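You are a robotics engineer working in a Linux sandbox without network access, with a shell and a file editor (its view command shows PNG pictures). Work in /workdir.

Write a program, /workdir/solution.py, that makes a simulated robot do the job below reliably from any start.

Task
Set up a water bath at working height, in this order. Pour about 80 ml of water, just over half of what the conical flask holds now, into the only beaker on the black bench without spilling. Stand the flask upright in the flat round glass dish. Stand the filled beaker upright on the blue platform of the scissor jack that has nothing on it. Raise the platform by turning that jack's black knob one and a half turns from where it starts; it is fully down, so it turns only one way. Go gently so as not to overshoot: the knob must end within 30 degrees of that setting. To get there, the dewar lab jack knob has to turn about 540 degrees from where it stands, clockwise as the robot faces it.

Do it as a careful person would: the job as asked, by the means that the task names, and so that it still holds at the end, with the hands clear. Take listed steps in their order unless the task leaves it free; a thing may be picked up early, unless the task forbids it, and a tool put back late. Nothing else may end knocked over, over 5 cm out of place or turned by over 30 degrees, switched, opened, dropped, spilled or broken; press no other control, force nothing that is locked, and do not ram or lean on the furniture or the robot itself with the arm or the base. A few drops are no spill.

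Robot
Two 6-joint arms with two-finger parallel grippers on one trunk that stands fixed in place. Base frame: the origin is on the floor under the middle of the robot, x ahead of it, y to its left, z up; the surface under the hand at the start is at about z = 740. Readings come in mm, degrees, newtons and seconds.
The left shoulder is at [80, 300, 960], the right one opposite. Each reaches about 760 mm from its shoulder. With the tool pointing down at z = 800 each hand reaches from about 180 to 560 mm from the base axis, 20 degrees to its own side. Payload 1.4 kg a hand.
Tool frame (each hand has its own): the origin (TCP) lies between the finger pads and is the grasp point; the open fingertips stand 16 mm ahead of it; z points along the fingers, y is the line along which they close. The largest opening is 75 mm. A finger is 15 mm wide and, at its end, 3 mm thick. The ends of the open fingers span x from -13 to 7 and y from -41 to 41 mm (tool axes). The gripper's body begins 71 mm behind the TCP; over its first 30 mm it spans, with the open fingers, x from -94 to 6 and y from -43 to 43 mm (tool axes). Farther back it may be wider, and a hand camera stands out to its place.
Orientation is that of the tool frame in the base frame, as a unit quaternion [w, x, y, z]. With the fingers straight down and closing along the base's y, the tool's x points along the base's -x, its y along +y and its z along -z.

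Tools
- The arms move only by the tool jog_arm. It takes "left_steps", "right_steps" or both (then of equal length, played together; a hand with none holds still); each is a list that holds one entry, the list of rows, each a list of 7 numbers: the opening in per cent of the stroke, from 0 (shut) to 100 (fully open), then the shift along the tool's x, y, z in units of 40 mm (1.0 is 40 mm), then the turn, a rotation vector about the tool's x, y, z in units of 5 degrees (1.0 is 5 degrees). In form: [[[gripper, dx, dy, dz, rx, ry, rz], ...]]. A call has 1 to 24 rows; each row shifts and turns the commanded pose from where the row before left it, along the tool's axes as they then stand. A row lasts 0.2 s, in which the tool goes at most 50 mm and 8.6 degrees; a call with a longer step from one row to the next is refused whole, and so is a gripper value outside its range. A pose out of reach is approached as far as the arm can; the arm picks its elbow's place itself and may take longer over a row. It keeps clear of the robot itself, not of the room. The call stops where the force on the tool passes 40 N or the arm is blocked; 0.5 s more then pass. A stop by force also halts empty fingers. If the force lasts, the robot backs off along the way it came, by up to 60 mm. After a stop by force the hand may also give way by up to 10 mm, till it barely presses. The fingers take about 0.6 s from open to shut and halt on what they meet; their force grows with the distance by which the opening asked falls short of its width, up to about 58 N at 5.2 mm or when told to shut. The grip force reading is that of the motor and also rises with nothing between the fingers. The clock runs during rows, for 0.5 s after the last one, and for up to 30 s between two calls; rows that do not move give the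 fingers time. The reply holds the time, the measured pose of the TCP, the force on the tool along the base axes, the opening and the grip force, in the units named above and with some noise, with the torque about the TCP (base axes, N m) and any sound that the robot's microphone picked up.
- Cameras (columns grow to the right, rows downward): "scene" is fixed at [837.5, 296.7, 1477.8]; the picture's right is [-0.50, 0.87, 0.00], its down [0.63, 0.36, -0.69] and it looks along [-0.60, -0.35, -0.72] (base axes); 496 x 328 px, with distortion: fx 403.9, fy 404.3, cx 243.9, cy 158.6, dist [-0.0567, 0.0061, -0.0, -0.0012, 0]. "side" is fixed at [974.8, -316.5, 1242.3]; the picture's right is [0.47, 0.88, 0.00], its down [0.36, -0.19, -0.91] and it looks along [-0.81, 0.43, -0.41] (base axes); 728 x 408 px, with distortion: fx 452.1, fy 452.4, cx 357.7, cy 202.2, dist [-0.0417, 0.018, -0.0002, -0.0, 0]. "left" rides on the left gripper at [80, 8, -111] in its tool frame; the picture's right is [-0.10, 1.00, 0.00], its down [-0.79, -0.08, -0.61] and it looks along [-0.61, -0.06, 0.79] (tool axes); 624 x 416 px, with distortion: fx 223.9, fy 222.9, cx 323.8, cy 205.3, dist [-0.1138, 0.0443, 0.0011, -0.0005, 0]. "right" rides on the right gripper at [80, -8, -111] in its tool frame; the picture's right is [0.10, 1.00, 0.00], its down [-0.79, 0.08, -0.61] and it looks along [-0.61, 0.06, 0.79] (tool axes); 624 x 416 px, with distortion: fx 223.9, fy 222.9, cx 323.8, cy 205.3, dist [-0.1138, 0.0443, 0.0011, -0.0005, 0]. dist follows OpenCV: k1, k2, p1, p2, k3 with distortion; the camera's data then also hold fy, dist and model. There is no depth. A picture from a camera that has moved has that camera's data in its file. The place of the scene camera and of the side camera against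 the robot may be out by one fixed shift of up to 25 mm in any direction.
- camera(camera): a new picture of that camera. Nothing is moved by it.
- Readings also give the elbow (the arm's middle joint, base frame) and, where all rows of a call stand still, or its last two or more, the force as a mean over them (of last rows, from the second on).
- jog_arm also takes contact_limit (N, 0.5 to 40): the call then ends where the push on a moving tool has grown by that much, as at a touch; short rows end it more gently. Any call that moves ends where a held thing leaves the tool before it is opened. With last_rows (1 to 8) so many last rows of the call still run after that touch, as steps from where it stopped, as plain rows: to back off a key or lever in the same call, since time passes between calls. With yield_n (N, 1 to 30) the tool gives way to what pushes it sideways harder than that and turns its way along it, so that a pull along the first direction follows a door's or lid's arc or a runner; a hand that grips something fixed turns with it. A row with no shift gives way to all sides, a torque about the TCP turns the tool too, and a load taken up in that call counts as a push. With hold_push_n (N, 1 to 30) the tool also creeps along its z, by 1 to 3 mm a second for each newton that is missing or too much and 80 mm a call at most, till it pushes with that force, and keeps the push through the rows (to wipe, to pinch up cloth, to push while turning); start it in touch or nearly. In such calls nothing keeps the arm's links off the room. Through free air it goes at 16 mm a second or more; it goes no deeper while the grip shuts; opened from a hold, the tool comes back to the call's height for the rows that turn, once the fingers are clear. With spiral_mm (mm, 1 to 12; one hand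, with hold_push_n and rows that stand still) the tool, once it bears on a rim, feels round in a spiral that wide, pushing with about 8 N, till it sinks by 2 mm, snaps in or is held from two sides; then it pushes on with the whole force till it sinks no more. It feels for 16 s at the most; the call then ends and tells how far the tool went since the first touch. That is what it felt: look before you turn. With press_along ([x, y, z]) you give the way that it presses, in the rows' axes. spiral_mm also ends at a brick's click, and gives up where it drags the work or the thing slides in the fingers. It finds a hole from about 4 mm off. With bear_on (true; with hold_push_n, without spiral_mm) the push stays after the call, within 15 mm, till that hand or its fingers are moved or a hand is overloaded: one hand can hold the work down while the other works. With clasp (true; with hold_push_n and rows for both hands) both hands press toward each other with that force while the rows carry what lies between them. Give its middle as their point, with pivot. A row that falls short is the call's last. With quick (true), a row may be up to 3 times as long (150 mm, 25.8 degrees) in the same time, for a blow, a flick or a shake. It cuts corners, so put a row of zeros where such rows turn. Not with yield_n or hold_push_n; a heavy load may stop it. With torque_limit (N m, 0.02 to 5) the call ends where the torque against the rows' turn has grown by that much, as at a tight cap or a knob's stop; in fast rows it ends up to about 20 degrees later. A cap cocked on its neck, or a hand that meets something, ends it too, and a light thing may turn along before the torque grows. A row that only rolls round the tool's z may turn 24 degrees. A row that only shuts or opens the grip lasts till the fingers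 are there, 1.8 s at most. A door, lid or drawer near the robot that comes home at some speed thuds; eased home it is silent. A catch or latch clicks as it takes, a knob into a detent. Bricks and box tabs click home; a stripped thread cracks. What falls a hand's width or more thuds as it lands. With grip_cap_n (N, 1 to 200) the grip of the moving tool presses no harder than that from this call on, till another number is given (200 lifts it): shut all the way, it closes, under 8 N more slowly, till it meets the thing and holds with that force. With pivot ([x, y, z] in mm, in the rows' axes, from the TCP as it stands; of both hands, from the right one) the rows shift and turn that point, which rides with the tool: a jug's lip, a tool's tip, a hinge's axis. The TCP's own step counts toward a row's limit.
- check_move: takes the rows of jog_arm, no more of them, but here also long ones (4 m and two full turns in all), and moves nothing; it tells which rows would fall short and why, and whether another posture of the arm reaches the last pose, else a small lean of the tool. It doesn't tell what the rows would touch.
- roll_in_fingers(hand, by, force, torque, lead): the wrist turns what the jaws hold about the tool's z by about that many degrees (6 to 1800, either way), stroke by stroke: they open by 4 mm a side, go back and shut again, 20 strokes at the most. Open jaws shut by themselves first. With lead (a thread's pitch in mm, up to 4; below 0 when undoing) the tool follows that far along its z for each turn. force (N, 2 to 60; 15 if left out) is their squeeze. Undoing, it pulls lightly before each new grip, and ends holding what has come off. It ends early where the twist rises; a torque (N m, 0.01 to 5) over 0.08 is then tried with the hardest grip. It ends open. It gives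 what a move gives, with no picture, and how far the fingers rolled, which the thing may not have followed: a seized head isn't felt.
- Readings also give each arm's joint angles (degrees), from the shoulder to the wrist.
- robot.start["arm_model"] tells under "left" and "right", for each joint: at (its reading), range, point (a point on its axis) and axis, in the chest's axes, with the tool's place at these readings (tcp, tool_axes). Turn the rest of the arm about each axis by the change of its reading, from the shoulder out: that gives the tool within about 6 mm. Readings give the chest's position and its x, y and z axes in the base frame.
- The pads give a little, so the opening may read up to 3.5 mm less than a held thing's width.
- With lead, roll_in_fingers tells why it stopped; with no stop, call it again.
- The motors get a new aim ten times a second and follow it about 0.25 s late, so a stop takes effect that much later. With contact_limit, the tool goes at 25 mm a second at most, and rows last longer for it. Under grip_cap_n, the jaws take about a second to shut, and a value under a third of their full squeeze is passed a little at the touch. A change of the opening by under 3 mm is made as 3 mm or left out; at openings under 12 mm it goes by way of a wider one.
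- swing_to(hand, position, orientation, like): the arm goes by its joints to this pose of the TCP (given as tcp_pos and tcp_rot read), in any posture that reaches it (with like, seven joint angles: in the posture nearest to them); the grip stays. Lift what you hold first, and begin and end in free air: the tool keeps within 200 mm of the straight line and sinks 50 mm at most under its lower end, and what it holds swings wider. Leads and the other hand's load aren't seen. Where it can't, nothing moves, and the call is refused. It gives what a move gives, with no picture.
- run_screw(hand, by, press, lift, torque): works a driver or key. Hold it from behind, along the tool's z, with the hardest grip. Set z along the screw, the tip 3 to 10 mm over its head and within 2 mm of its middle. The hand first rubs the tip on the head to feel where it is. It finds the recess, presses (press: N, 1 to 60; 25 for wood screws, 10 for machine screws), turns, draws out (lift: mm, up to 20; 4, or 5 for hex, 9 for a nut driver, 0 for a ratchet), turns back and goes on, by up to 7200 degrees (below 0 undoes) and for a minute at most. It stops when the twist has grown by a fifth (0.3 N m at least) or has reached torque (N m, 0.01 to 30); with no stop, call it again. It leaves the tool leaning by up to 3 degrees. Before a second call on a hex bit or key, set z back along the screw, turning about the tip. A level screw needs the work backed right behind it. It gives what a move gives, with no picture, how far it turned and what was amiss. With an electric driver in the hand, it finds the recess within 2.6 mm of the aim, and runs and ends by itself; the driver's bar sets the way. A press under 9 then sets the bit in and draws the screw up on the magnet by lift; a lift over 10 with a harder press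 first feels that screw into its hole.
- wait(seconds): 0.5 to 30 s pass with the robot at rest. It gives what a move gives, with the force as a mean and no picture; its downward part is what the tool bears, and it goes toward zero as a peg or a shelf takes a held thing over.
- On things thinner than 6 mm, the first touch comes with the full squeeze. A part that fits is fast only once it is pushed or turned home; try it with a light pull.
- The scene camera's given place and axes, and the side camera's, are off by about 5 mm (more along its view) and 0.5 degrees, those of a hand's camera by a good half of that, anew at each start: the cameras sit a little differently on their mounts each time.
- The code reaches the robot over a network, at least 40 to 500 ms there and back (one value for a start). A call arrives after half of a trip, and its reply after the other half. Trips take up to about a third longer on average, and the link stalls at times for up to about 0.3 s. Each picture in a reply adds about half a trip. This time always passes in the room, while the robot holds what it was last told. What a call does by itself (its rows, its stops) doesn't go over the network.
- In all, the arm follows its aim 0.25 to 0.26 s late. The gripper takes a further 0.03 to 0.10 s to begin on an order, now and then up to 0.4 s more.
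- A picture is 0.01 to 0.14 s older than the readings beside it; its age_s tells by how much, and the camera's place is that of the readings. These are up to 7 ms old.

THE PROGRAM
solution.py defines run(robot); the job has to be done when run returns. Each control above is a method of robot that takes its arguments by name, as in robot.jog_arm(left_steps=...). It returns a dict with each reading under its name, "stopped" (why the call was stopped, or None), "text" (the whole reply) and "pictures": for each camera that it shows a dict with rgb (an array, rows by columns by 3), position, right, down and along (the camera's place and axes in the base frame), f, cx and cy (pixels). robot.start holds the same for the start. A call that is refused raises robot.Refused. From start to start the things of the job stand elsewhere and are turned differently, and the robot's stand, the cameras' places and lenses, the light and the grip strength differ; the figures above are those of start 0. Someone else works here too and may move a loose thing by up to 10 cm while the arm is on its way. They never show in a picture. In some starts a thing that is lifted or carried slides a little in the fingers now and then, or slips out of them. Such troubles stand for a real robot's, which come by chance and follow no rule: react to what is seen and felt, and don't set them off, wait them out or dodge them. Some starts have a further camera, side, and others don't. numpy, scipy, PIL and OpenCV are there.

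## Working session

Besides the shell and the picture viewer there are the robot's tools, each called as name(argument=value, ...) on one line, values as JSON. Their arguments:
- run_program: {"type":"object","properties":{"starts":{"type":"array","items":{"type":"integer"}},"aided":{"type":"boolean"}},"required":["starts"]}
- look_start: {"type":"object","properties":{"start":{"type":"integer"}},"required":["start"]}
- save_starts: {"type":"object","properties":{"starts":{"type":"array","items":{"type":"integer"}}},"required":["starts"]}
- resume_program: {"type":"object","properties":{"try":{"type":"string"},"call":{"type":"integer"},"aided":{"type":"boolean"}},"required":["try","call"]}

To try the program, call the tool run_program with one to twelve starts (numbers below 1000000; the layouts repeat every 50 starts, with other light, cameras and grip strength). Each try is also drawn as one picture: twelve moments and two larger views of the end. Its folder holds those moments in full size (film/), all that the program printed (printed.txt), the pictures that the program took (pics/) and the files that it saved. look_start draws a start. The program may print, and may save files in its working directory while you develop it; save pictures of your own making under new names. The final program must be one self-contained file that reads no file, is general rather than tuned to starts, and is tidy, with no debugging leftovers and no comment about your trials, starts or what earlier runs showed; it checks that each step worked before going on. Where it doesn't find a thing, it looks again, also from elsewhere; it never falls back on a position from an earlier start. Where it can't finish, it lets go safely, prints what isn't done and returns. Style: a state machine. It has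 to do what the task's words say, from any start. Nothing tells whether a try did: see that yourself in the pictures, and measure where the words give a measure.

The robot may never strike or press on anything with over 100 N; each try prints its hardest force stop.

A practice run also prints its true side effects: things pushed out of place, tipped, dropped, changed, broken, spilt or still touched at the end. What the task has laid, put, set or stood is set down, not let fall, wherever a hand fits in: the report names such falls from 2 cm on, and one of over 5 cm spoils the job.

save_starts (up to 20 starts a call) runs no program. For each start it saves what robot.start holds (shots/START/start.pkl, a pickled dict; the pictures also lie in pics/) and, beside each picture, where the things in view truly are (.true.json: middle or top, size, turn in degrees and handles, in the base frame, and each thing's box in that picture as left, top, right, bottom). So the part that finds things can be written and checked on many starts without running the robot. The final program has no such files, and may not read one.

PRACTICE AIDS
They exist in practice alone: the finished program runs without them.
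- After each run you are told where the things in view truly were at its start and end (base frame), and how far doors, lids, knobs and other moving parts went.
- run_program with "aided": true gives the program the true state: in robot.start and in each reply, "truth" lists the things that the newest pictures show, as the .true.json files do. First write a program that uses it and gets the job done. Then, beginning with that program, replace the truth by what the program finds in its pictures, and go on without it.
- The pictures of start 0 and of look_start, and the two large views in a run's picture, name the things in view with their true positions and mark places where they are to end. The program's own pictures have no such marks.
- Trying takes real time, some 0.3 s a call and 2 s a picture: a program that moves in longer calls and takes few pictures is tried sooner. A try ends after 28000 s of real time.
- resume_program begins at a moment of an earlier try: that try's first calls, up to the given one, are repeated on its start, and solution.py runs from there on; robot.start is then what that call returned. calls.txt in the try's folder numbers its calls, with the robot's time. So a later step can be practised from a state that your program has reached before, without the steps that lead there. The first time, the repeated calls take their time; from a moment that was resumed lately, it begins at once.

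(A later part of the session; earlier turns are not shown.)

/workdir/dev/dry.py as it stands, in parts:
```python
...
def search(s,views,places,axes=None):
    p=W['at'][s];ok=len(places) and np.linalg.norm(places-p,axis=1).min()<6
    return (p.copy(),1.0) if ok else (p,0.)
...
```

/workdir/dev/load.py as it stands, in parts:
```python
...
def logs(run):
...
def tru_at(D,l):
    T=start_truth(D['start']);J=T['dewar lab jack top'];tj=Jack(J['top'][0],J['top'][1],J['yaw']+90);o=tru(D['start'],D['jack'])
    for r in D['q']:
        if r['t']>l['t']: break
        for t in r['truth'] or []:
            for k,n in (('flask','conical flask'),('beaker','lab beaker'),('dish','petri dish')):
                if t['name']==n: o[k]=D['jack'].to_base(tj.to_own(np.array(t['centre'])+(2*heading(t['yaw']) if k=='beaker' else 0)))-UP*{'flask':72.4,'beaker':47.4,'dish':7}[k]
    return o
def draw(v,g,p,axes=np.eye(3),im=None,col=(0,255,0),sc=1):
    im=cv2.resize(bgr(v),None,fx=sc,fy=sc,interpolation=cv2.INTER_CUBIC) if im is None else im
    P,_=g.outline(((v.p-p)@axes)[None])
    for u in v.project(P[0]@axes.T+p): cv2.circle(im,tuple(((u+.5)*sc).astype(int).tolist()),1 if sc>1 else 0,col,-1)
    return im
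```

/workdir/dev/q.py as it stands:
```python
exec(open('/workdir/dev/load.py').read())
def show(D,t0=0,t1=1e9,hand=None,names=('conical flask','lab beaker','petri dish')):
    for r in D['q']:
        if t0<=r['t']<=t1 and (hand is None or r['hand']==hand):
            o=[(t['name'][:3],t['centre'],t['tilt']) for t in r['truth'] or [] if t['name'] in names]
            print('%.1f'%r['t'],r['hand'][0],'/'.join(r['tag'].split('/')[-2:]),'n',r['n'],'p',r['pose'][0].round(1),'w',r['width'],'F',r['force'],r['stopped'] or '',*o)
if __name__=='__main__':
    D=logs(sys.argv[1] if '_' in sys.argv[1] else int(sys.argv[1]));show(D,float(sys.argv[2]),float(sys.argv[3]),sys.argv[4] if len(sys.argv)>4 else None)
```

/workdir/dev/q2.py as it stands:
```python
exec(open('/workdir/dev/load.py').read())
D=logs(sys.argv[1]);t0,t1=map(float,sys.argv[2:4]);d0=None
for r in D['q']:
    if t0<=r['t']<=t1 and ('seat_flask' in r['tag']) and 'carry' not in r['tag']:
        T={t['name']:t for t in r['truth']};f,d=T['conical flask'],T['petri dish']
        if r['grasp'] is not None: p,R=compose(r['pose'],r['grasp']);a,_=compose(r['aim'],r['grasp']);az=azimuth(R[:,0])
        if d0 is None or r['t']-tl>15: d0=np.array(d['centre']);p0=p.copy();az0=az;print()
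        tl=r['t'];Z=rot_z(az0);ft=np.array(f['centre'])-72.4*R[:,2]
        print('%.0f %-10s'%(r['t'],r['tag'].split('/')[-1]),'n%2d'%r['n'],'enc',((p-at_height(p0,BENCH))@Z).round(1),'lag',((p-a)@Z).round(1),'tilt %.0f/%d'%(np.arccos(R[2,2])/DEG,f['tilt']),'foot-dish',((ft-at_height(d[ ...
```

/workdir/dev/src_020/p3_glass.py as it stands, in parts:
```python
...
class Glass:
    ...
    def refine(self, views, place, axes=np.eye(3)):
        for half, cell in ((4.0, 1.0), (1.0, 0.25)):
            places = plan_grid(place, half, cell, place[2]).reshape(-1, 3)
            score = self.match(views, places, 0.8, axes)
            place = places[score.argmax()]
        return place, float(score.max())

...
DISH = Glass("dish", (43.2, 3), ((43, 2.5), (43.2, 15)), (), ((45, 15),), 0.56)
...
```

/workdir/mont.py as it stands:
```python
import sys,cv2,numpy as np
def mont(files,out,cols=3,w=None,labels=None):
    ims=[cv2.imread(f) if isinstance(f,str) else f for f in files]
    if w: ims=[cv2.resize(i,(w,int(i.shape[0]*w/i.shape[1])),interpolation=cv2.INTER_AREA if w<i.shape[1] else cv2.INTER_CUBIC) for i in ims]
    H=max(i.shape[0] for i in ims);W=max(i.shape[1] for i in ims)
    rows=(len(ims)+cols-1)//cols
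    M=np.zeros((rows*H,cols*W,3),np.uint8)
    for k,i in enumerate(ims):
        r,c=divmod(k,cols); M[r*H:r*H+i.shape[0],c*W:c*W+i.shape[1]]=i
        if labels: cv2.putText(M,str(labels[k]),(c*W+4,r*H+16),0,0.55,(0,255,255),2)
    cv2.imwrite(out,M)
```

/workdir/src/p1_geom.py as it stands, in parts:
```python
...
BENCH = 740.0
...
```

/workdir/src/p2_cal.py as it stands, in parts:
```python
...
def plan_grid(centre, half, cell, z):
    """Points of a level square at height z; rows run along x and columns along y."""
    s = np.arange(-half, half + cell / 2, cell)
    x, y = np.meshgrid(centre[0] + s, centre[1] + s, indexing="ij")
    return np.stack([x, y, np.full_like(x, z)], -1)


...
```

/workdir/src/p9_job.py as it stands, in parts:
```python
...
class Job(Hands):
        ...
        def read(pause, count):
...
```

run_program(starts=[27,31,2], aided=true)

```text
start 27: the program ran to its end; ended at 89 s after 57 calls; force stops 0; side effects: none; picture: runs/024_start27/film.png
truly, at the start (base frame, mm): conical flask middle [442.0, -248.0, 812.0], turned -51.0 degrees; lab beaker middle [621.0, 216.0, 787.0], turned -76.0 degrees; petri dish middle [225.0, -190.0, 747.0], turned 148.0 degrees; dewar lab jack top top [587.0, -92.0, 796.0], turned -135.0 degrees; dewar lab jack knob middle [518.0, -23.0, 768.0], turned to -0.0 degrees (shut 0.0, open 5040.0); soapy water tray middle [338.0, -409.0, 761.0], turned -135.0 degrees; ultrasonic cleaner start key middle [538.0, -457.0, 815.0], slid to -0.0 (shut 0.0, open 2.0); foam pad middle [480.0, -528.0, 882.0]; slit foam collar middle [480.0, -532.0, 907.0]; ultrasonic cleaner lid middle [471.0, -536.0, 867.0], turned to -0.0 degrees (shut 0.0, open 100.0); ultrasonic cleaner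 middle [479.0, -541.0, 802.0], turned -136.0 degrees; spare lead plug middle [584.0, -453.0, 748.0], turned -135.0 degrees; dewar lab jack platform middle [587.0, -92.0, 793.0], slid to -0.0 (shut 0.0, open 126.0); dewar lab jack upper outer arm middle [609.0, -114.0, 779.0], turned to -0.0 degrees (shut -2.0, open 62.0); dewar lab jack upper inner arm middle [565.0, -70.0, 779.0], turned to -0.0 degrees (shut -2.0, open 62.0); dewar lab jack lower outer arm middle [618.0, -123.0, 764.0], turned to -0.0 degrees (shut -2.0, open 62.0)
truly, at the end (base frame, mm): conical flask middle [436.0, -252.0, 812.0], turned -49.0 degrees; lab beaker middle [621.0, 216.0, 787.0], turned -76.0 degrees; petri dish middle [225.0, -190.0, 747.0], turned 148.0 degrees; dewar lab jack top top [587.0, -92.0, 796.0], turned -135.0 degrees; dewar lab jack knob middle [518.0, -23.0, 768.0], turned to -0.0 degrees (shut 0.0, open 5040.0); soapy water tray middle [338.0, -409.0, 761.0], turned -135.0 degrees; ultrasonic cleaner start key middle [538.0, -457.0, 815.0], slid to -0.0 (shut 0.0, open 2.0); dewar lab jack platform middle [587.0, -92.0, 793.0], slid to -0.0 (shut 0.0, open 126.0); dewar lab jack upper outer arm middle [609.0, -114.0, 779.0], turned to -0.0 degrees (shut -2.0, open 62.0); dewar lab jack lower outer arm middle [618.0, -123.0, 764.0], turned to -0.0 degrees (shut -2.0, open 62.0); slit foam collar middle [480.0, -532.0, 907.0]; foam pad middle [480.0, -528.0, 882.0]; dewar lab jack lower inner arm middle [556.0, -61.0, 764.0], turned to -0.0 degrees (shut -2.0, open 62.0); ultrasonic cleaner lid middle [471.0, -536.0, 867.0], turned to -0.0 degrees (shut 0.0, open 100.0); dewar lab jack middle [587.0, -92.0, 748.0], turned -135.0 degrees; spare lead plug middle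 [584.0, -453.0, 748.0], turned -135.0 degrees
truly, parts that move: dewar lab jack knob turns from 0 (shut) to 5040 (open) degrees: -0 at the start, -0 to -0 on the way, -0 at the end; ultrasonic cleaner start key slides from 0 (shut) to 2 (open) mm: -0 at the start, -0 to -0 on the way, -0 at the end; ultrasonic cleaner lid turns from 0 (shut) to 100 (open) degrees: -0 at the start, -0 to -0 on the way, -0 at the end; dewar lab jack platform slides from 0 (shut) to 126 (open) mm: -0 at the start, -0 to -0 on the way, -0 at the end; dewar lab jack upper outer arm turns from -2 (shut) to 62 (open) degrees: -0 at the start, -0 to -0 on the way, -0 at the end; dewar lab jack upper inner arm turns from -2 (shut) to 62 (open) degrees: -0 at the start, -0 to -0 on the way, -0 at the end; dewar lab jack lower outer arm turns from -2 (shut) to 62 (open) degrees: -0 at the start, -0 to -0 on the way, -0 at the end; dewar lab jack lower inner arm turns from -2 (shut) to 62 (open) degrees: -0 at the start, -0 to -0 on the way, -0 at the end
Trouble('the right arm was stopped: stopped in row 6 (right hand): the held thing left the tool; the commanded pose is now the measured one')

start 31: the program ran to its end; ended at 259 s after 147 calls; force stops 0; side effects: flask is still touched; picture: runs/024_start31/film.png
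truly, at the start (base frame, mm): conical flask middle [419.0, -253.0, 812.0], turned 15.0 degrees; lab beaker middle [590.0, 184.0, 787.0], turned 108.0 degrees; petri dish middle [221.0, -98.0, 747.0], turned 16.0 degrees; dewar lab jack top top [516.0, -92.0, 796.0], turned -135.0 degrees; dewar lab jack knob middle [448.0, -23.0, 768.0], turned to -0.0 degrees (shut 0.0, open 5040.0); soapy water tray middle [267.0, -409.0, 761.0], turned -135.0 degrees; ultrasonic cleaner start key middle [467.0, -457.0, 815.0], slid to -0.0 (shut 0.0, open 2.0); foam pad middle [409.0, -528.0, 882.0]; slit foam collar middle [409.0, -532.0, 907.0]; ultrasonic cleaner lid middle [400.0, -536.0, 867.0], turned to -0.0 degrees (shut 0.0, open 100.0); ultrasonic cleaner middle [408.0, -541.0, 802.0], turned -136.0 degrees; spare lead plug middle [513.0, -453.0, 748.0], turned -135.0 degrees; dewar lab jack platform middle [516.0, -92.0, 793.0], slid to -0.0 (shut 0.0, open 126.0); dewar lab jack upper outer arm middle [539.0, -114.0, 779.0], turned to -0.0 degrees (shut -2.0, open 62.0); dewar lab jack upper inner arm middle [494.0, -70.0, 779.0], turned to -0.0 degrees (shut -2.0, open 62.0); dewar lab jack lower outer arm middle [547.0, -123.0, 764.0], turned to -0.0 degrees (shut -2.0, open 62.0)
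truly, at the end (base frame, mm): conical flask middle [334.0, -151.0, 844.0], turned 40.0 degrees; lab beaker middle [590.0, 184.0, 787.0], turned 108.0 degrees; petri dish middle [239.0, -82.0, 747.0], turned 10.0 degrees; dewar lab jack top top [516.0, -92.0, 796.0], turned -135.0 degrees; dewar lab jack knob middle [448.0, -23.0, 768.0], turned to -0.0 degrees (shut 0.0, open 5040.0); dewar lab jack upper inner arm middle [494.0, -70.0, 779.0], turned to -0.0 degrees (shut -2.0, open 62.0); dewar lab jack platform middle [516.0, -92.0, 793.0], slid to -0.0 (shut 0.0, open 126.0); dewar lab jack lower inner arm middle [485.0, -61.0, 764.0], turned to -0.0 degrees (shut -2.0, open 62.0); dewar lab jack upper outer arm middle [539.0, -114.0, 779.0], turned to -0.0 degrees (shut -2.0, open 62.0); dewar lab jack middle [516.0, -92.0, 748.0], turned -135.0 degrees; dewar lab jack lower outer arm middle [547.0, -123.0, 764.0], turned to -0.0 degrees (shut -2.0, open 62.0); soapy water tray middle [267.0, -409.0, 761.0], turned -135.0 degrees; ultrasonic cleaner start key middle [467.0, -457.0, 815.0], slid to -0.0 (shut 0.0, open 2.0); method sheet middle [593.0, -375.0, 740.0], its own corners [[568.0, -219.0, 740.0], [438.0, -346.0, 740.0], [617.0, -530.0, 740.0], [748.0, -404.0, 740.0]], 100% lying open; foam pad middle [409.0, -528.0, 882.0]; spare lead plug middle [513.0, -453.0, 748.0], turned -135.0 degrees
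truly, parts that move: dewar lab jack knob turns from 0 (shut) to 5040 (open) degrees: -0 at the start, -0 to -0 on the way, -0 at the end; ultrasonic cleaner start key slides from 0 (shut) to 2 (open) mm: -0 at the start, -0 to -0 on the way, -0 at the end; ultrasonic cleaner lid turns from 0 (shut) to 100 (open) degrees: -0 at the start, -0 to -0 on the way, -0 at the end; dewar lab jack platform slides from 0 (shut) to 126 (open) mm: -0 at the start, -0 to -0 on the way, -0 at the end; dewar lab jack upper outer arm turns from -2 (shut) to 62 (open) degrees: -0 at the start, -0 to -0 on the way, -0 at the end; dewar lab jack upper inner arm turns from -2 (shut) to 62 (open) degrees: -0 at the start, -0 to -0 on the way, -0 at the end; dewar lab jack lower outer arm turns from -2 (shut) to 62 (open) degrees: -0 at the start, -0 to -0 on the way, -0 at the end; dewar lab jack lower inner arm turns from -2 (shut) to 62 (open) degrees: -0 at the start, -0 to -0 on the way, -0 at the end
(0, 0) t 95.8 flask-dish [ 0.  0. 77.] tilt 1 dish moved [12.  0.]
(0, 7) t 171.9 flask-dish [ 0.  0. 77.] tilt 1 dish moved [11.  5.]
Trouble('the dish is not where it was')

start 2: the program ran to its end; ended at 479 s after 253 calls; force stops 0; side effects: none; picture: runs/024_start2/film.png
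truly, at the start (base frame, mm): conical flask middle [608.0, -241.0, 812.0], turned 26.0 degrees; lab beaker middle [411.0, 176.0, 787.0], turned 62.0 degrees; petri dish middle [446.0, -226.0, 747.0], turned -30.0 degrees; dewar lab jack top top [580.0, 0.0, 796.0], turned -90.0 degrees; dewar lab jack knob middle [483.0, 0.0, 768.0], turned to -0.0 degrees (shut 0.0, open 5040.0); wiping cloth middle [457.0, 478.0, 741.0], its own corners [[334.0, 604.0, 741.0], [330.0, 365.0, 741.0], [571.0, 358.0, 741.0], [576.0, 597.0, 741.0]], 100% lying open; lid middle [640.0, 360.0, 829.0], turned -90.0 degrees; silica sand jar middle [640.0, 360.0, 786.0], turned -90.0 degrees; soapy water tray middle [628.0, -400.0, 761.0], turned -90.0 degrees; lid middle [640.0, 440.0, 829.0], turned -90.0 degrees; lab thermometer middle [360.0, -550.0, 745.0], turned -90.0 degrees; silica gel jar middle [640.0, 440.0, 786.0], turned -90.0 degrees; marker pen middle [430.0, -600.0, 749.0], turned -90.0 degrees; dewar lab jack thrust collar middle [490.0, 0.0, 768.0], slid to -0.0 (shut -2.0, open 70.0); front organiser lid middle [747.0, 277.0, 896.0], turned to -0.0 degrees (shut 0.0, open 100.0); dewar lab jack lower inner arm middle [536.0, 0.0, 764.0], turned to -0.0 degrees (shut -2.0, open 62.0)
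truly, at the end (base frame, mm): conical flask middle [464.0, -220.0, 824.0], turned 21.0 degrees; lab beaker middle [411.0, 176.0, 787.0], turned 62.0 degrees; petri dish middle [466.0, -221.0, 747.0], turned -31.0 degrees; dewar lab jack top top [580.0, 0.0, 796.0], turned -90.0 degrees; dewar lab jack knob middle [483.0, 0.0, 768.0], turned to -0.0 degrees (shut 0.0, open 5040.0); dewar lab jack thrust collar middle [490.0, 0.0, 768.0], slid to -0.0 (shut -2.0, open 70.0); dewar lab jack upper inner arm middle [548.0, 0.0, 779.0], turned to -0.0 degrees (shut -2.0, open 62.0); dewar lab jack lower inner arm middle [536.0, 0.0, 764.0], turned to -0.0 degrees (shut -2.0, open 62.0); dewar lab jack platform middle [580.0, 0.0, 793.0], slid to -0.0 (shut 0.0, open 126.0); dewar lab jack upper outer arm middle [612.0, 0.0, 779.0], turned to -0.0 degrees (shut -2.0, open 62.0); dewar lab jack middle [580.0, 0.0, 748.0], turned -90.0 degrees; dewar lab jack lower outer arm middle [624.0, 0.0, 764.0], turned to -0.0 degrees (shut -2.0, open 62.0); soapy water tray middle [628.0, -400.0, 761.0], turned -90.0 degrees; lid middle [640.0, 360.0, 829.0], turned -90.0 degrees; lid middle [640.0, 440.0, 829.0], turned -90.0 degrees; wiping cloth middle [457.0, 478.0, 741.0], its own corners [[334.0, 604.0, 741.0], [330.0, 365.0, 741.0], [571.0, 358.0, 741.0], [576.0, 597.0, 741.0]], 100% lying open
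truly, parts that move: dewar lab jack knob turns from 0 (shut) to 5040 (open) degrees: -0 at the start, -0 to -0 on the way, -0 at the end; dewar lab jack thrust collar slides from -2 (shut) to 70 (open) mm: -0 at the start, -0 to -0 on the way, -0 at the end; front organiser lid turns from 0 (shut) to 100 (open) degrees: -0 at the start, -0 to -0 on the way, -0 at the end; dewar lab jack lower inner arm turns from -2 (shut) to 62 (open) degrees: -0 at the start, -0 to -0 on the way, -0 at the end; dewar lab jack upper inner arm turns from -2 (shut) to 62 (open) degrees: -0 at the start, -0 to -0 on the way, -0 at the end; dewar lab jack platform slides from 0 (shut) to 126 (open) mm: -0 at the start, -0 to -0 on the way, -0 at the end; dewar lab jack upper outer arm turns from -2 (shut) to 62 (open) degrees: -0 at the start, -0 to -0 on the way, -0 at the end; dewar lab jack lower outer arm turns from -2 (shut) to 62 (open) degrees: -0 at the start, -0 to -0 on the way, -0 at the end
(0, 0) t 110.2 flask-dish [-1.  0. 77.] tilt 3 dish moved [16. -2.]
(0, 7) t 191.0 flask-dish [-6. -5. 76.] tilt 11 dish moved [6. 1.]
the flask does not sit in the dish
(-7, 0) t 272.2 flask-dish [-1.  0. 77.] tilt 3 dish moved [ 1. -0.]
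(6, -6) t 352.6 flask-dish [ 0.  0. 77.] tilt 17 dish moved [0. 0.]
the flask does not sit in the dish
(-5, -8) t 432.1 flask-dish [-2.  1. 77.] tilt 7 dish moved [0. 0.]
the flask does not sit in the dish
```

```bash
cd /workdir && python3 dev/q2.py 024_start2 0 999; python3 dev/q2.py 024_start31 0 999; tail -12 runs/024_start31/trace.txt; tail -12 runs/024_start27/trace.txt; python3 dev/q.py 024_start27 80 100 | cut -c1-200
```

```text
117 touch_down n 8 enc [ 0.   0.  18.7] lag [-1.5  0.  -0.8] tilt 0/1 foot-dish [-1. -3. 21.] dish [0. 0.] 0 Fz 0
118 touch_down n 2 enc [ 0.2 -0.1 15.6] lag [-1.3 -0.  -0.9] tilt 0/1 foot-dish [-1. -3. 18.] dish [0. 0.] 0 Fz -0
120 touch_down n 2 enc [ 0.1  0.  12.8] lag [-1.4  0.  -0.7] tilt 0/1 foot-dish [-1. -3. 15.] dish [0. 0.] 0 Fz -1
121 touch_down n 2 enc [ 1.9  0.8 11.1] lag [0.5 0.8 0.6] tilt 0/0 foot-dish [ 1. -2. 13.] dish [0. 0.] 0 Fz 1
122 touch_down n 2 enc [ 2.6  1.  10.5] lag [1.1 1.  3. ] tilt 0/0 foot-dish [ 1. -1. 13.] dish [0. 0.] 0 Fz 3
127 seat_flask n17 enc [-14.5   0.2  35.2] lag [-1.   0.3 -0.3] tilt 25/17 foot-dish [-12.  -2.  34.] dish [ 1. -0.] 0 Fz -4
129 seat_flask n 9 enc [-14.1  -0.2  25.8] lag [-0.5 -0.1  6.3] tilt 25/17 foot-dish [-12.  -1.  25.] dish [ 1. -0.] 0 Fz 3
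138 seat_flask n34 enc [14.4  0.5 12.1] lag [2.9 0.5 1. ] tilt 0/3 foot-dish [-1.  0. 12.] dish [15. -1.] 0 Fz -2
140 seat_flask n 6 enc [15.8  0.8 10.8] lag [4.3 0.8 3.8] tilt 0/3 foot-dish [-0. -0. 12.] dish [16. -1.] 0 Fz 1
141 let_go     n 2 enc [15.7  1.1 10.7] lag [-0.1  0.2 -0.1] tilt 0/3 foot-dish [-0. -0. 12.] dish [16. -1.] 0 Fz 0
143 let_go     n 2 enc [15.7  1.1 10.7] lag [-0.1  0.2 -0.1] tilt 0/3 foot-dish [-0. -0. 12.] dish [16. -1.] 0 Fz 0
146 let_go     n13 enc [15.7  1.1 10.7] lag [-0.1  0.2 -0.1] tilt 0/3 foot-dish [-0. -0. 12.] dish [16. -1.] 0 Fz -3

198 touch_down n 8 enc [ 0.  0. 18.] lag [-0.7  2.5 -1.5] tilt 0/3 foot-dish [-4.  6. 21.] dish [0. 0.] 0 Fz -0
199 touch_down n 2 enc [ 0.4 -0.5 16. ] lag [-0.3  2.  -0.5] tilt 0/3 foot-dish [-4.  6. 19.] dish [0. 0.] 0 Fz -0
200 touch_down n 2 enc [ 0.6 -0.1 14.4] lag [-0.   2.4  0.9] tilt 0/3 foot-dish [-4.  6. 17.] dish [0. 0.] 0 Fz -0
202 touch_down n 2 enc [ 0.8  0.3 12.8] lag [0.1 2.8 2.3] tilt 0/3 foot-dish [-4.  6. 16.] dish [0. 0.] 0 Fz 1
203 touch_down n 2 enc [ 2.2 -0.  12.6] lag [1.5 2.5 5.1] tilt 0/4 foot-dish [-2.  6. 16.] dish [0. 0.] 0 Fz 3
207 seat_flask n17 enc [-13.4  -0.2  38.5] lag [0.9 2.3 0.9] tilt 25/21 foot-dish [-16.   6.  43.] dish [0. 0.] 0 Fz -4
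210 seat_flask n 9 enc [-12.8  -0.2  22.4] lag [1.5 2.3 0.8] tilt 25/21 foot-dish [-15.   6.  27.] dish [0. 0.] 0 Fz -2
219 seat_flask n34 enc [11.3 -0.  13.1] lag [ 0.6  2.5 -0. ] tilt 0/3 foot-dish [ 1.  6. 15.] dish [ 6. -0.] 0 Fz -3
221 seat_flask n 6 enc [13.2  0.2 11.9] lag [2.5 2.7 2.8] tilt 1/4 foot-dish [ 3.  7. 15.] dish [ 6. -0.] 0 Fz 2
222 let_go     n 3 enc [13.   0.7 12. ] lag [-0.3  0.5  0.1] tilt 0/4 foot-dish [ 3.  5. 15.] dish [6. 1.] 0 Fz 0
224 let_go     n 2 enc [13.   0.7 12. ] lag [-0.3  0.5  0.1] tilt 0/11 foot-dish [-4. -6. 11.] dish [6. 1.] 0 Fz -0
227 let_go     n13 enc [13.   0.7 12. ] lag [-0.3  0.5  0.1] tilt 0/11 foot-dish [-5. -5. 11.] dish [6. 1.] 0 Fz -1

279 touch_down n 8 enc [ 0.   0.  19.8] lag [-0.5  2.8  0.3] tilt 0/3 foot-dish [-12.  -2.  24.] dish [0. 0.] 0 Fz 0
280 touch_down n 2 enc [ 1.3  0.  16.3] lag [ 0.7  2.8 -0.2] tilt 0/3 foot-dish [-11.  -2.  21.] dish [0. 0.] 0 Fz -0
282 touch_down n 2 enc [-0.1 -0.3 12.7] lag [-0.6  2.4 -0.8] tilt 0/3 foot-dish [-12.  -1.  17.] dish [0. 0.] 0 Fz -0
283 touch_down n 2 enc [ 0.7 -0.2 11.2] lag [0.2 2.5 0.7] tilt 0/3 foot-dish [-11.  -2.  16.] dish [0. 0.] 0 Fz 1
284 touch_down n 2 enc [ 1.1 -0.1 11.1] lag [0.6 2.6 3.6] tilt 0/3 foot-dish [-11.  -1.  16.] dish [0. 0.] 0 Fz 2
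289 seat_flask n17 enc [-12.2  -0.3  37.2] lag [2.3 2.4 1.1] tilt 25/22 foot-dish [-22.  -0.  44.] dish [ 1. -0.] 0 Fz -5
291 seat_flask n 9 enc [-11.1   0.7  21.6] lag [3.3 3.4 1.5] tilt 25/21 foot-dish [-21.  -1.  28.] dish [ 1. -0.] 0 Fz -2
300 seat_flask n34 enc [ 9.8  1.2 10.2] lag [-0.7  4.  -1.4] tilt 0/3 foot-dish [-2. -1. 14.] dish [ 1. -0.] 0 Fz -3
302 seat_flask n 6 enc [10.6  1.1  7.9] lag [0.1 3.9 0.3] tilt 0/3 foot-dish [-2.  0. 13.] dish [ 1. -0.] 0 Fz 0
304 let_go     n 4 enc [10.2  1.5  7.2] lag [-0.4  0.3 -0.7] tilt 0/3 foot-dish [-1. -0. 12.] dish [ 1. -0.] 0 Fz -1
305 let_go     n 2 enc [10.2  1.5  7.2] lag [-0.4  0.3 -0.7] tilt 0/3 foot-dish [-1. -0. 12.] dish [ 1. -0.] 0 Fz -1
309 let_go     n13 enc [10.2  1.5  7.2] lag [-0.4  0.3 -0.7] tilt 0/3 foot-dish [-1. -0. 12.] dish [ 1. -0.] 0 Fz 0

359 touch_down n 8 enc [ 0.  0. 20.] lag [-0.1  3.6  0.5] tilt 0/3 foot-dish [ 2. -5. 22.] dish [0. 0.] 0 Fz 0
361 touch_down n 2 enc [ 1.   0.4 18.1] lag [0.8 4.  1.6] tilt 0/4 foot-dish [ 2. -4. 20.] dish [0. 0.] 0 Fz 0
362 touch_down n 2 enc [-0.5  0.2 13.8] lag [-0.6  3.8  0.3] tilt 0/3 foot-dish [ 1. -4. 16.] dish [0. 0.] 0 Fz -1
363 touch_down n 2 enc [ 1.8  0.3 12.7] lag [1.7 3.9 2.2] tilt 0/4 foot-dish [ 3. -4. 15.] dish [0. 0.] 0 Fz -0
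368 seat_flask n17 enc [-12.8   0.2  38.4] lag [2.1 3.8 0.7] tilt 25/21 foot-dish [-10.  -3.  43.] dish [0. 0.] 0 Fz -5
370 seat_flask n 9 enc [-11.7   1.1  24. ] lag [3.2 4.7 2.3] tilt 25/21 foot-dish [-8. -3. 29.] dish [0. 0.] 0 Fz -1
379 seat_flask n34 enc [11.5  1.3 13.5] lag [1.4 4.9 0.3] tilt 0/3 foot-dish [13. -4. 15.] dish [0. 0.] 0 Fz -3
381 seat_flask n 6 enc [14.8  0.9 12.4] lag [4.6 4.5 3.2] tilt 1/4 foot-dish [17. -3. 15.] dish [0. 0.] 0 Fz 2
382 let_go     n 3 enc [14.3  2.  11.8] lag [-0.5  1.1 -0.6] tilt 1/4 foot-dish [16. -4. 15.] dish [0. 0.] 0 Fz 0
384 let_go     n 2 enc [14.3  2.  11.8] lag [-0.5  1.1 -0.6] tilt 1/17 foot-dish [ 1. -0. 12.] dish [0. 0.] 0 Fz -0
388 let_go     n13 enc [14.3  2.  11.8] lag [-0.5  1.1 -0.6] tilt 1/17 foot-dish [ 1. -0. 12.] dish [0. 0.] 0 Fz -0

439 touch_down n 8 enc [ 0.   0.  19.8] lag [0.8 4.8 0.3] tilt 0/3 foot-dish [-10.  -5.  28.] dish [0. 0.] 0 Fz -1
440 touch_down n 2 enc [ 0.6  0.3 17.8] lag [1.4 5.2 1.3] tilt 0/3 foot-dish [-10.  -6.  26.] dish [0. 0.] 0 Fz 0
442 touch_down n 2 enc [-0.5  0.2 13.9] lag [0.2 5.1 0.4] tilt 0/3 foot-dish [-11.  -5.  22.] dish [0. 0.] 0 Fz 0
443 touch_down n 2 enc [-0.4 -0.3 11.5] lag [0.4 4.6 1. ] tilt 0/3 foot-dish [-11.  -5.  19.] dish [0. 0.] 0 Fz 0
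444 touch_down n 2 enc [-0.8  0.4  8.1] lag [0.  5.2 0.6] tilt 0/3 foot-dish [-11.  -5.  16.] dish [0. 0.] 0 Fz 1
445 touch_down n 2 enc [0.9 0.4 7.6] lag [1.7 5.2 3.1] tilt 0/3 foot-dish [-10.  -5.  16.] dish [0. 0.] 0 Fz 2
450 seat_flask n17 enc [-13.3  -0.5  32.7] lag [2.5 4.4 0. ] tilt 25/22 foot-dish [-20.  -5.  43.] dish [0. 0.] 0 Fz -4
452 seat_flask n 9 enc [-12.8   0.2  18.3] lag [3.  5.  1.6] tilt 25/22 foot-dish [-19.  -4.  29.] dish [0. 0.] 0 Fz -2
461 seat_flask n34 enc [10.3  0.5  7.6] lag [ 1.1  5.3 -0.5] tilt 0/2 foot-dish [ 0. -5. 15.] dish [0. 0.] 0 Fz -3
463 seat_flask n 6 enc [12.4  0.4  6.7] lag [3.2 5.3 2.6] tilt 0/3 foot-dish [ 3. -4. 15.] dish [0. 0.] 0 Fz 1
465 let_go     n 3 enc [12.   1.6  6.3] lag [-0.5  1.1 -0.4] tilt 1/3 foot-dish [ 2. -4. 14.] dish [0. 0.] 0 Fz -0
466 let_go     n 2 enc [12.   1.6  6.3] lag [-0.5  1.1 -0.4] tilt 1/7 foot-dish [-2.  1. 12.] dish [0. 0.] 0 Fz -0
470 let_go     n13 enc [12.   1.6  6.3] lag [-0.5  1.1 -0.4] tilt 1/7 foot-dish [-2.  1. 12.] dish [0. 0.] 0 Fz 0

102 touch_down n 8 enc [ 0.   0.  19.8] lag [-1.6  0.4  0.3] tilt 0/1 foot-dish [-1.  1. 18.] dish [0. 0.] 0 Fz -1
103 touch_down n 2 enc [ 0.9 -0.  16.6] lag [-0.7  0.4  0.1] tilt 0/1 foot-dish [ 1.  2. 14.] dish [0. 0.] 0 Fz -1
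104 touch_down n 2 enc [ 0.6 -0.3 14.6] lag [-1.   0.1  1.1] tilt 0/1 foot-dish [ 0.  1. 12.] dish [0. 0.] 0 Fz 0
105 touch_down n 2 enc [ 0.6 -0.1 14.3] lag [-1.   0.3  3.8] tilt 0/1 foot-dish [-0. -0. 12.] dish [0. 1.] 0 Fz 4
109 seat_flask n17 enc [-14.2  -0.5  38.7] lag [-0.8 -0.  -0.6] tilt 25/26 foot-dish [-17.   1.  37.] dish [0. 1.] 0 Fz -3
112 seat_flask n 9 enc [-12.4   1.3  24. ] lag [1.1 1.8 0.8] tilt 25/26 foot-dish [-15.   2.  22.] dish [0. 1.] 0 Fz -1
120 seat_flask n34 enc [11.7  1.2 16. ] lag [0.1 1.6 1.3] tilt 0/1 foot-dish [-0.  2. 13.] dish [12.  0.] 0 Fz -2
122 seat_flask n 6 enc [13.7 -0.4 14. ] lag [ 2.2 -0.1  3.2] tilt 0/1 foot-dish [ 2.  0. 12.] dish [12.  0.] 0 Fz 4
123 let_go     n 2 enc [13.4 -0.  14.1] lag [-0.3  0.4  0.1] tilt 0/1 foot-dish [ 2.  1. 12.] dish [12.  0.] 0 Fz -0
124 let_go     n 2 enc [13.4 -0.  14.1] lag [-0.3  0.4  0.1] tilt 0/1 foot-dish [ 0. -0. 12.] dish [12.  0.] 0 Fz 0
128 let_go     n13 enc [13.4 -0.  14.1] lag [-0.3  0.4  0.1] tilt 0/1 foot-dish [ 0. -0. 12.] dish [12.  0.] 0 Fz -2

178 touch_down n 8 enc [ 0.   0.  18.6] lag [-1.9  1.3 -0.9] tilt 0/1 foot-dish [-1.  5. 20.] dish [0. 0.] 0 Fz -0
179 touch_down n 2 enc [-1.5 -1.1 15.7] lag [-3.4  0.2 -0.8] tilt 1/1 foot-dish [-3.  5. 17.] dish [0. 0.] 0 Fz -0
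180 touch_down n 2 enc [ 1.2  0.4 13.6] lag [-0.7  1.7  0.1] tilt 0/1 foot-dish [-0.  6. 15.] dish [0. 0.] 0 Fz -1
181 touch_down n 2 enc [ 4.1  1.9 13.4] lag [2.2 3.2 2.9] tilt 0/0 foot-dish [ 3.  7. 15.] dish [0. 0.] 0 Fz 0
185 seat_flask n17 enc [-15.4   0.2  38.9] lag [-2.2  1.6  0.6] tilt 25/25 foot-dish [-18.   6.  41.] dish [0. 0.] 0 Fz -3
188 seat_flask n 9 enc [-13.4   1.   22.8] lag [-0.3  2.3  0.5] tilt 25/24 foot-dish [-16.   8.  24.] dish [0. 0.] 0 Fz -0
196 seat_flask n34 enc [11.3  0.8 14.9] lag [-0.6  2.1  1. ] tilt 0/0 foot-dish [-4.  2. 15.] dish [12.  4.] 0 Fz -2
198 seat_flask n 6 enc [14.3 -0.9 12.3] lag [2.5 0.4 2.4] tilt 1/1 foot-dish [ 1.  0. 12.] dish [11.  5.] 0 Fz 0
199 let_go     n 3 enc [13.6 -0.2 12. ] lag [-0.8  0.7 -0.3] tilt 0/1 foot-dish [ 1. -0. 12.] dish [11.  5.] 0 Fz -1
200 let_go     n 2 enc [13.6 -0.2 12. ] lag [-0.8  0.7 -0.3] tilt 0/1 foot-dish [ 1. -0. 12.] dish [11.  5.] 0 Fz -1
204 let_go     n13 enc [13.6 -0.2 12. ] lag [-0.8  0.7 -0.3] tilt 0/1 foot-dish [ 1. -0. 12.] dish [11.  5.] 0 Fz -3
  245 spot ['dish'] -> [ 296.23 -172.31  740.  ] 
  252 FIT flask foot shift [-0. -1.  3.] ddip 0.0 m 1.09 true tilt 1
  252 FIT flask foot shift [ 14.3   1.  -21.6] ddip 6.0 m 0.70 true tilt 1
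  252 FIT flask foot shift [ 1.  -2.5  0. ] ddip 0.5 m 1.20 true tilt 1
  252 check_grip ['right'] ->  [(37.6, np.float64(55.4))]
  252 spot ['dish'] -> [275.23 -58.56 740.  ] 
  259 FIT flask foot shift [-0.   1.   4.5] ddip 0.0 m 1.16 true tilt 0
  259 FIT flask foot shift [  8.8   0.  -11.6] ddip 4.0 m 0.86 true tilt 0
  259 FIT flask foot shift [1. 1. 0.] ddip 0.5 m 1.24 true tilt 0
  259 check_grip ['right'] ->  [(37.6, np.float64(55.9))]
  259 spot ['dish'] -> [240.23 -81.81 740.  ] 
259 aim_at_dish !! Trouble('the dish is not where it was')
  60 survey [] -> None {'flask': [441.3, -245.6, 740.0], 'beaker': [618.7, 217.8, 740.0], 'dish': [224.8, -186.9, 740.0]}
60 prepare [] -> next_step 
  66 spot ['dish'] -> [ 223.04 -185.88  740.  ] 
66 locate ['dish', 'right'] -> [ 223.04 -185.88  740.  ] 
    71 spot ['flask'] -> [ 440.79 -244.63  740.  ] 
  86 FIT flask foot shift [-3.9  0.   4.5] ddip -2.0 m 1.18 true tilt 0
  86 FIT flask foot shift [  4.5   1.  -11.9] ddip 2.0 m 0.59 true tilt 0
  86 FIT flask foot shift [-1.  0. -0.] ddip -0.5 m 1.33 true tilt 0
  86 check_grip ['right'] ->  [(35.6, np.float64(54.2))]
86 take ['right', 'flask', 55] -> None [(35.6, np.float64(54.2))]
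  88 carry !! Trouble('the right arm was stopped: stopped in row 6 (right hand): the held thing left the tool; the commanded pose is now the measured one')
88 aim_at_dish !! Trouble('the right arm was stopped: stopped in row 6 (right hand): the held thing left the tool; the commanded pose is now the measured one')
80.1 r take/close_in n 2 p [ 440.2 -244.3  855.8] w 75.0 F [ 5.3  0.7 -0.3]  ('con', [442.0, -248.0, 812.0], 0) ('lab', [621.0, 216.0, 787.0], 0) ('pet', [225.0, -190.0, 747.0], 0)
81.4 r take n 2 p [ 439.2 -244.6  855.7] w 35.6 F [ 5.06  0.4  -0.08]  ('con', [442.0, -248.0, 813.0], 0) ('lab', [621.0, 216.0, 787.0], 0) ('pet', [225.0, -190.0, 747.0], 0)
83.0 r take n 5 p [ 438.5 -244.6  856.1] w 35.6 F [-0.8 -1.1 -4. ]  ('con', [441.0, -248.0, 813.0], 0) ('lab', [621.0, 216.0, 787.0], 0) ('pet', [225.0, -190.0, 747.0], 0)
85.0 r take n 7 p [ 436.8 -243.9  881.3] w 35.6 F [-1.4 -0.1 -6.5]  ('con', [438.0, -246.0, 838.0], 1) ('lab', [621.0, 216.0, 787.0], 0) ('pet', [225.0, -190.0, 747.0], 0)
86.0 r take/check_grip n 2 p [ 437.  -244.2  881.5] w 35.6 F [ 1.    0.48 -5.  ]  ('con', [438.0, -246.0, 838.0], 0) ('lab', [621.0, 216.0, 787.0], 0) ('pet', [225.0, -190.0, 747.0], 0)
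88.5 r aim_at_dish/carry n 21 p [ 431.5 -250.   927.9] w 0.0 F [-0.7  0.2  0.3] stopped in row 6 (right hand): the held thing left the tool; the commanded pose is now the measured one ('con', [436.0, 
```

```bash
cd /workdir && grep -n "spot\|aim_at" runs/024_start31/trace.txt | tail -22; cat > dev/tmp.py <<'E'
exec(open('/workdir/dev/load.py').read())
D=logs('024_start31');L=[l for l in D['views'] if 'aim_at_dish' in l['tag']];ims=[]
for l in L:
    T=tru_at(D,l);v=l['v']
    p,m=DISH.search([v],plan_grid(T['dish'],125,3.,BENCH).reshape(-1,3));p2,m2=DISH.refine([v],T['dish'])
    print(l['t'],T['dish'].round(),p.round(),round(m,2),p2.round(),round(m2,2))
    im=draw(v,DISH,p,col=(0,0,255));im=draw(v,DISH,T['dish'],im=im);ims.append(im[::-1,::-1])
while len(ims)%2: ims.append(0*ims[0])
cv2.imwrite('v/s.png',np.vstack([np.hstack(ims[i:i+2]) for i in range(0,len(ims),2)]))
E
python3 dev/tmp.py
```

```text
3:  69 spot ['dish'] -> [217.29 -96.3  740.  ] 
5:    73 spot ['flask'] -> [ 415.54 -256.55  740.  ] 
15:  96 spot ['dish'] -> [218.04 -94.8  740.  ] 
16:96 aim_at_dish ['right'] -> [218.04 -94.8  740.  ] 
22:    148 spot ['flask'] -> None 
23:      150 spot ['flask'] -> [232.55 -92.98 750.  ] 
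34:  172 spot ['dish'] -> [232.8  -93.23 740.  ] 
35:172 aim_at_dish ['right'] -> [232.8  -93.23 740.  ] 
41:    223 spot ['flask'] -> [238.98 -82.56 750.  ] 
51:  245 spot ['dish'] -> [ 296.23 -172.31  740.  ] 
56:  252 spot ['dish'] -> [275.23 -58.56 740.  ] 
61:  259 spot ['dish'] -> [240.23 -81.81 740.  ] 
62:259 aim_at_dish !! Trouble('the dish is not where it was')
95.8 [221. -98. 740.] [218. -95. 740.] 0.87 [218. -95. 740.] 0.87
171.9 [232. -92. 740.] [233. -93. 740.] 0.91 [233. -93. 740.] 0.91
244.8 [239. -82. 740.] [ 296. -172.  740.] 0.81 [236. -81. 740.] 0.8
251.7 [239. -82. 740.] [275. -59. 740.] 0.57 [239. -82. 740.] 0.26
258.8 [239. -82. 740.] [240. -82. 740.] 0.85 [240. -82. 740.] 0.85
```

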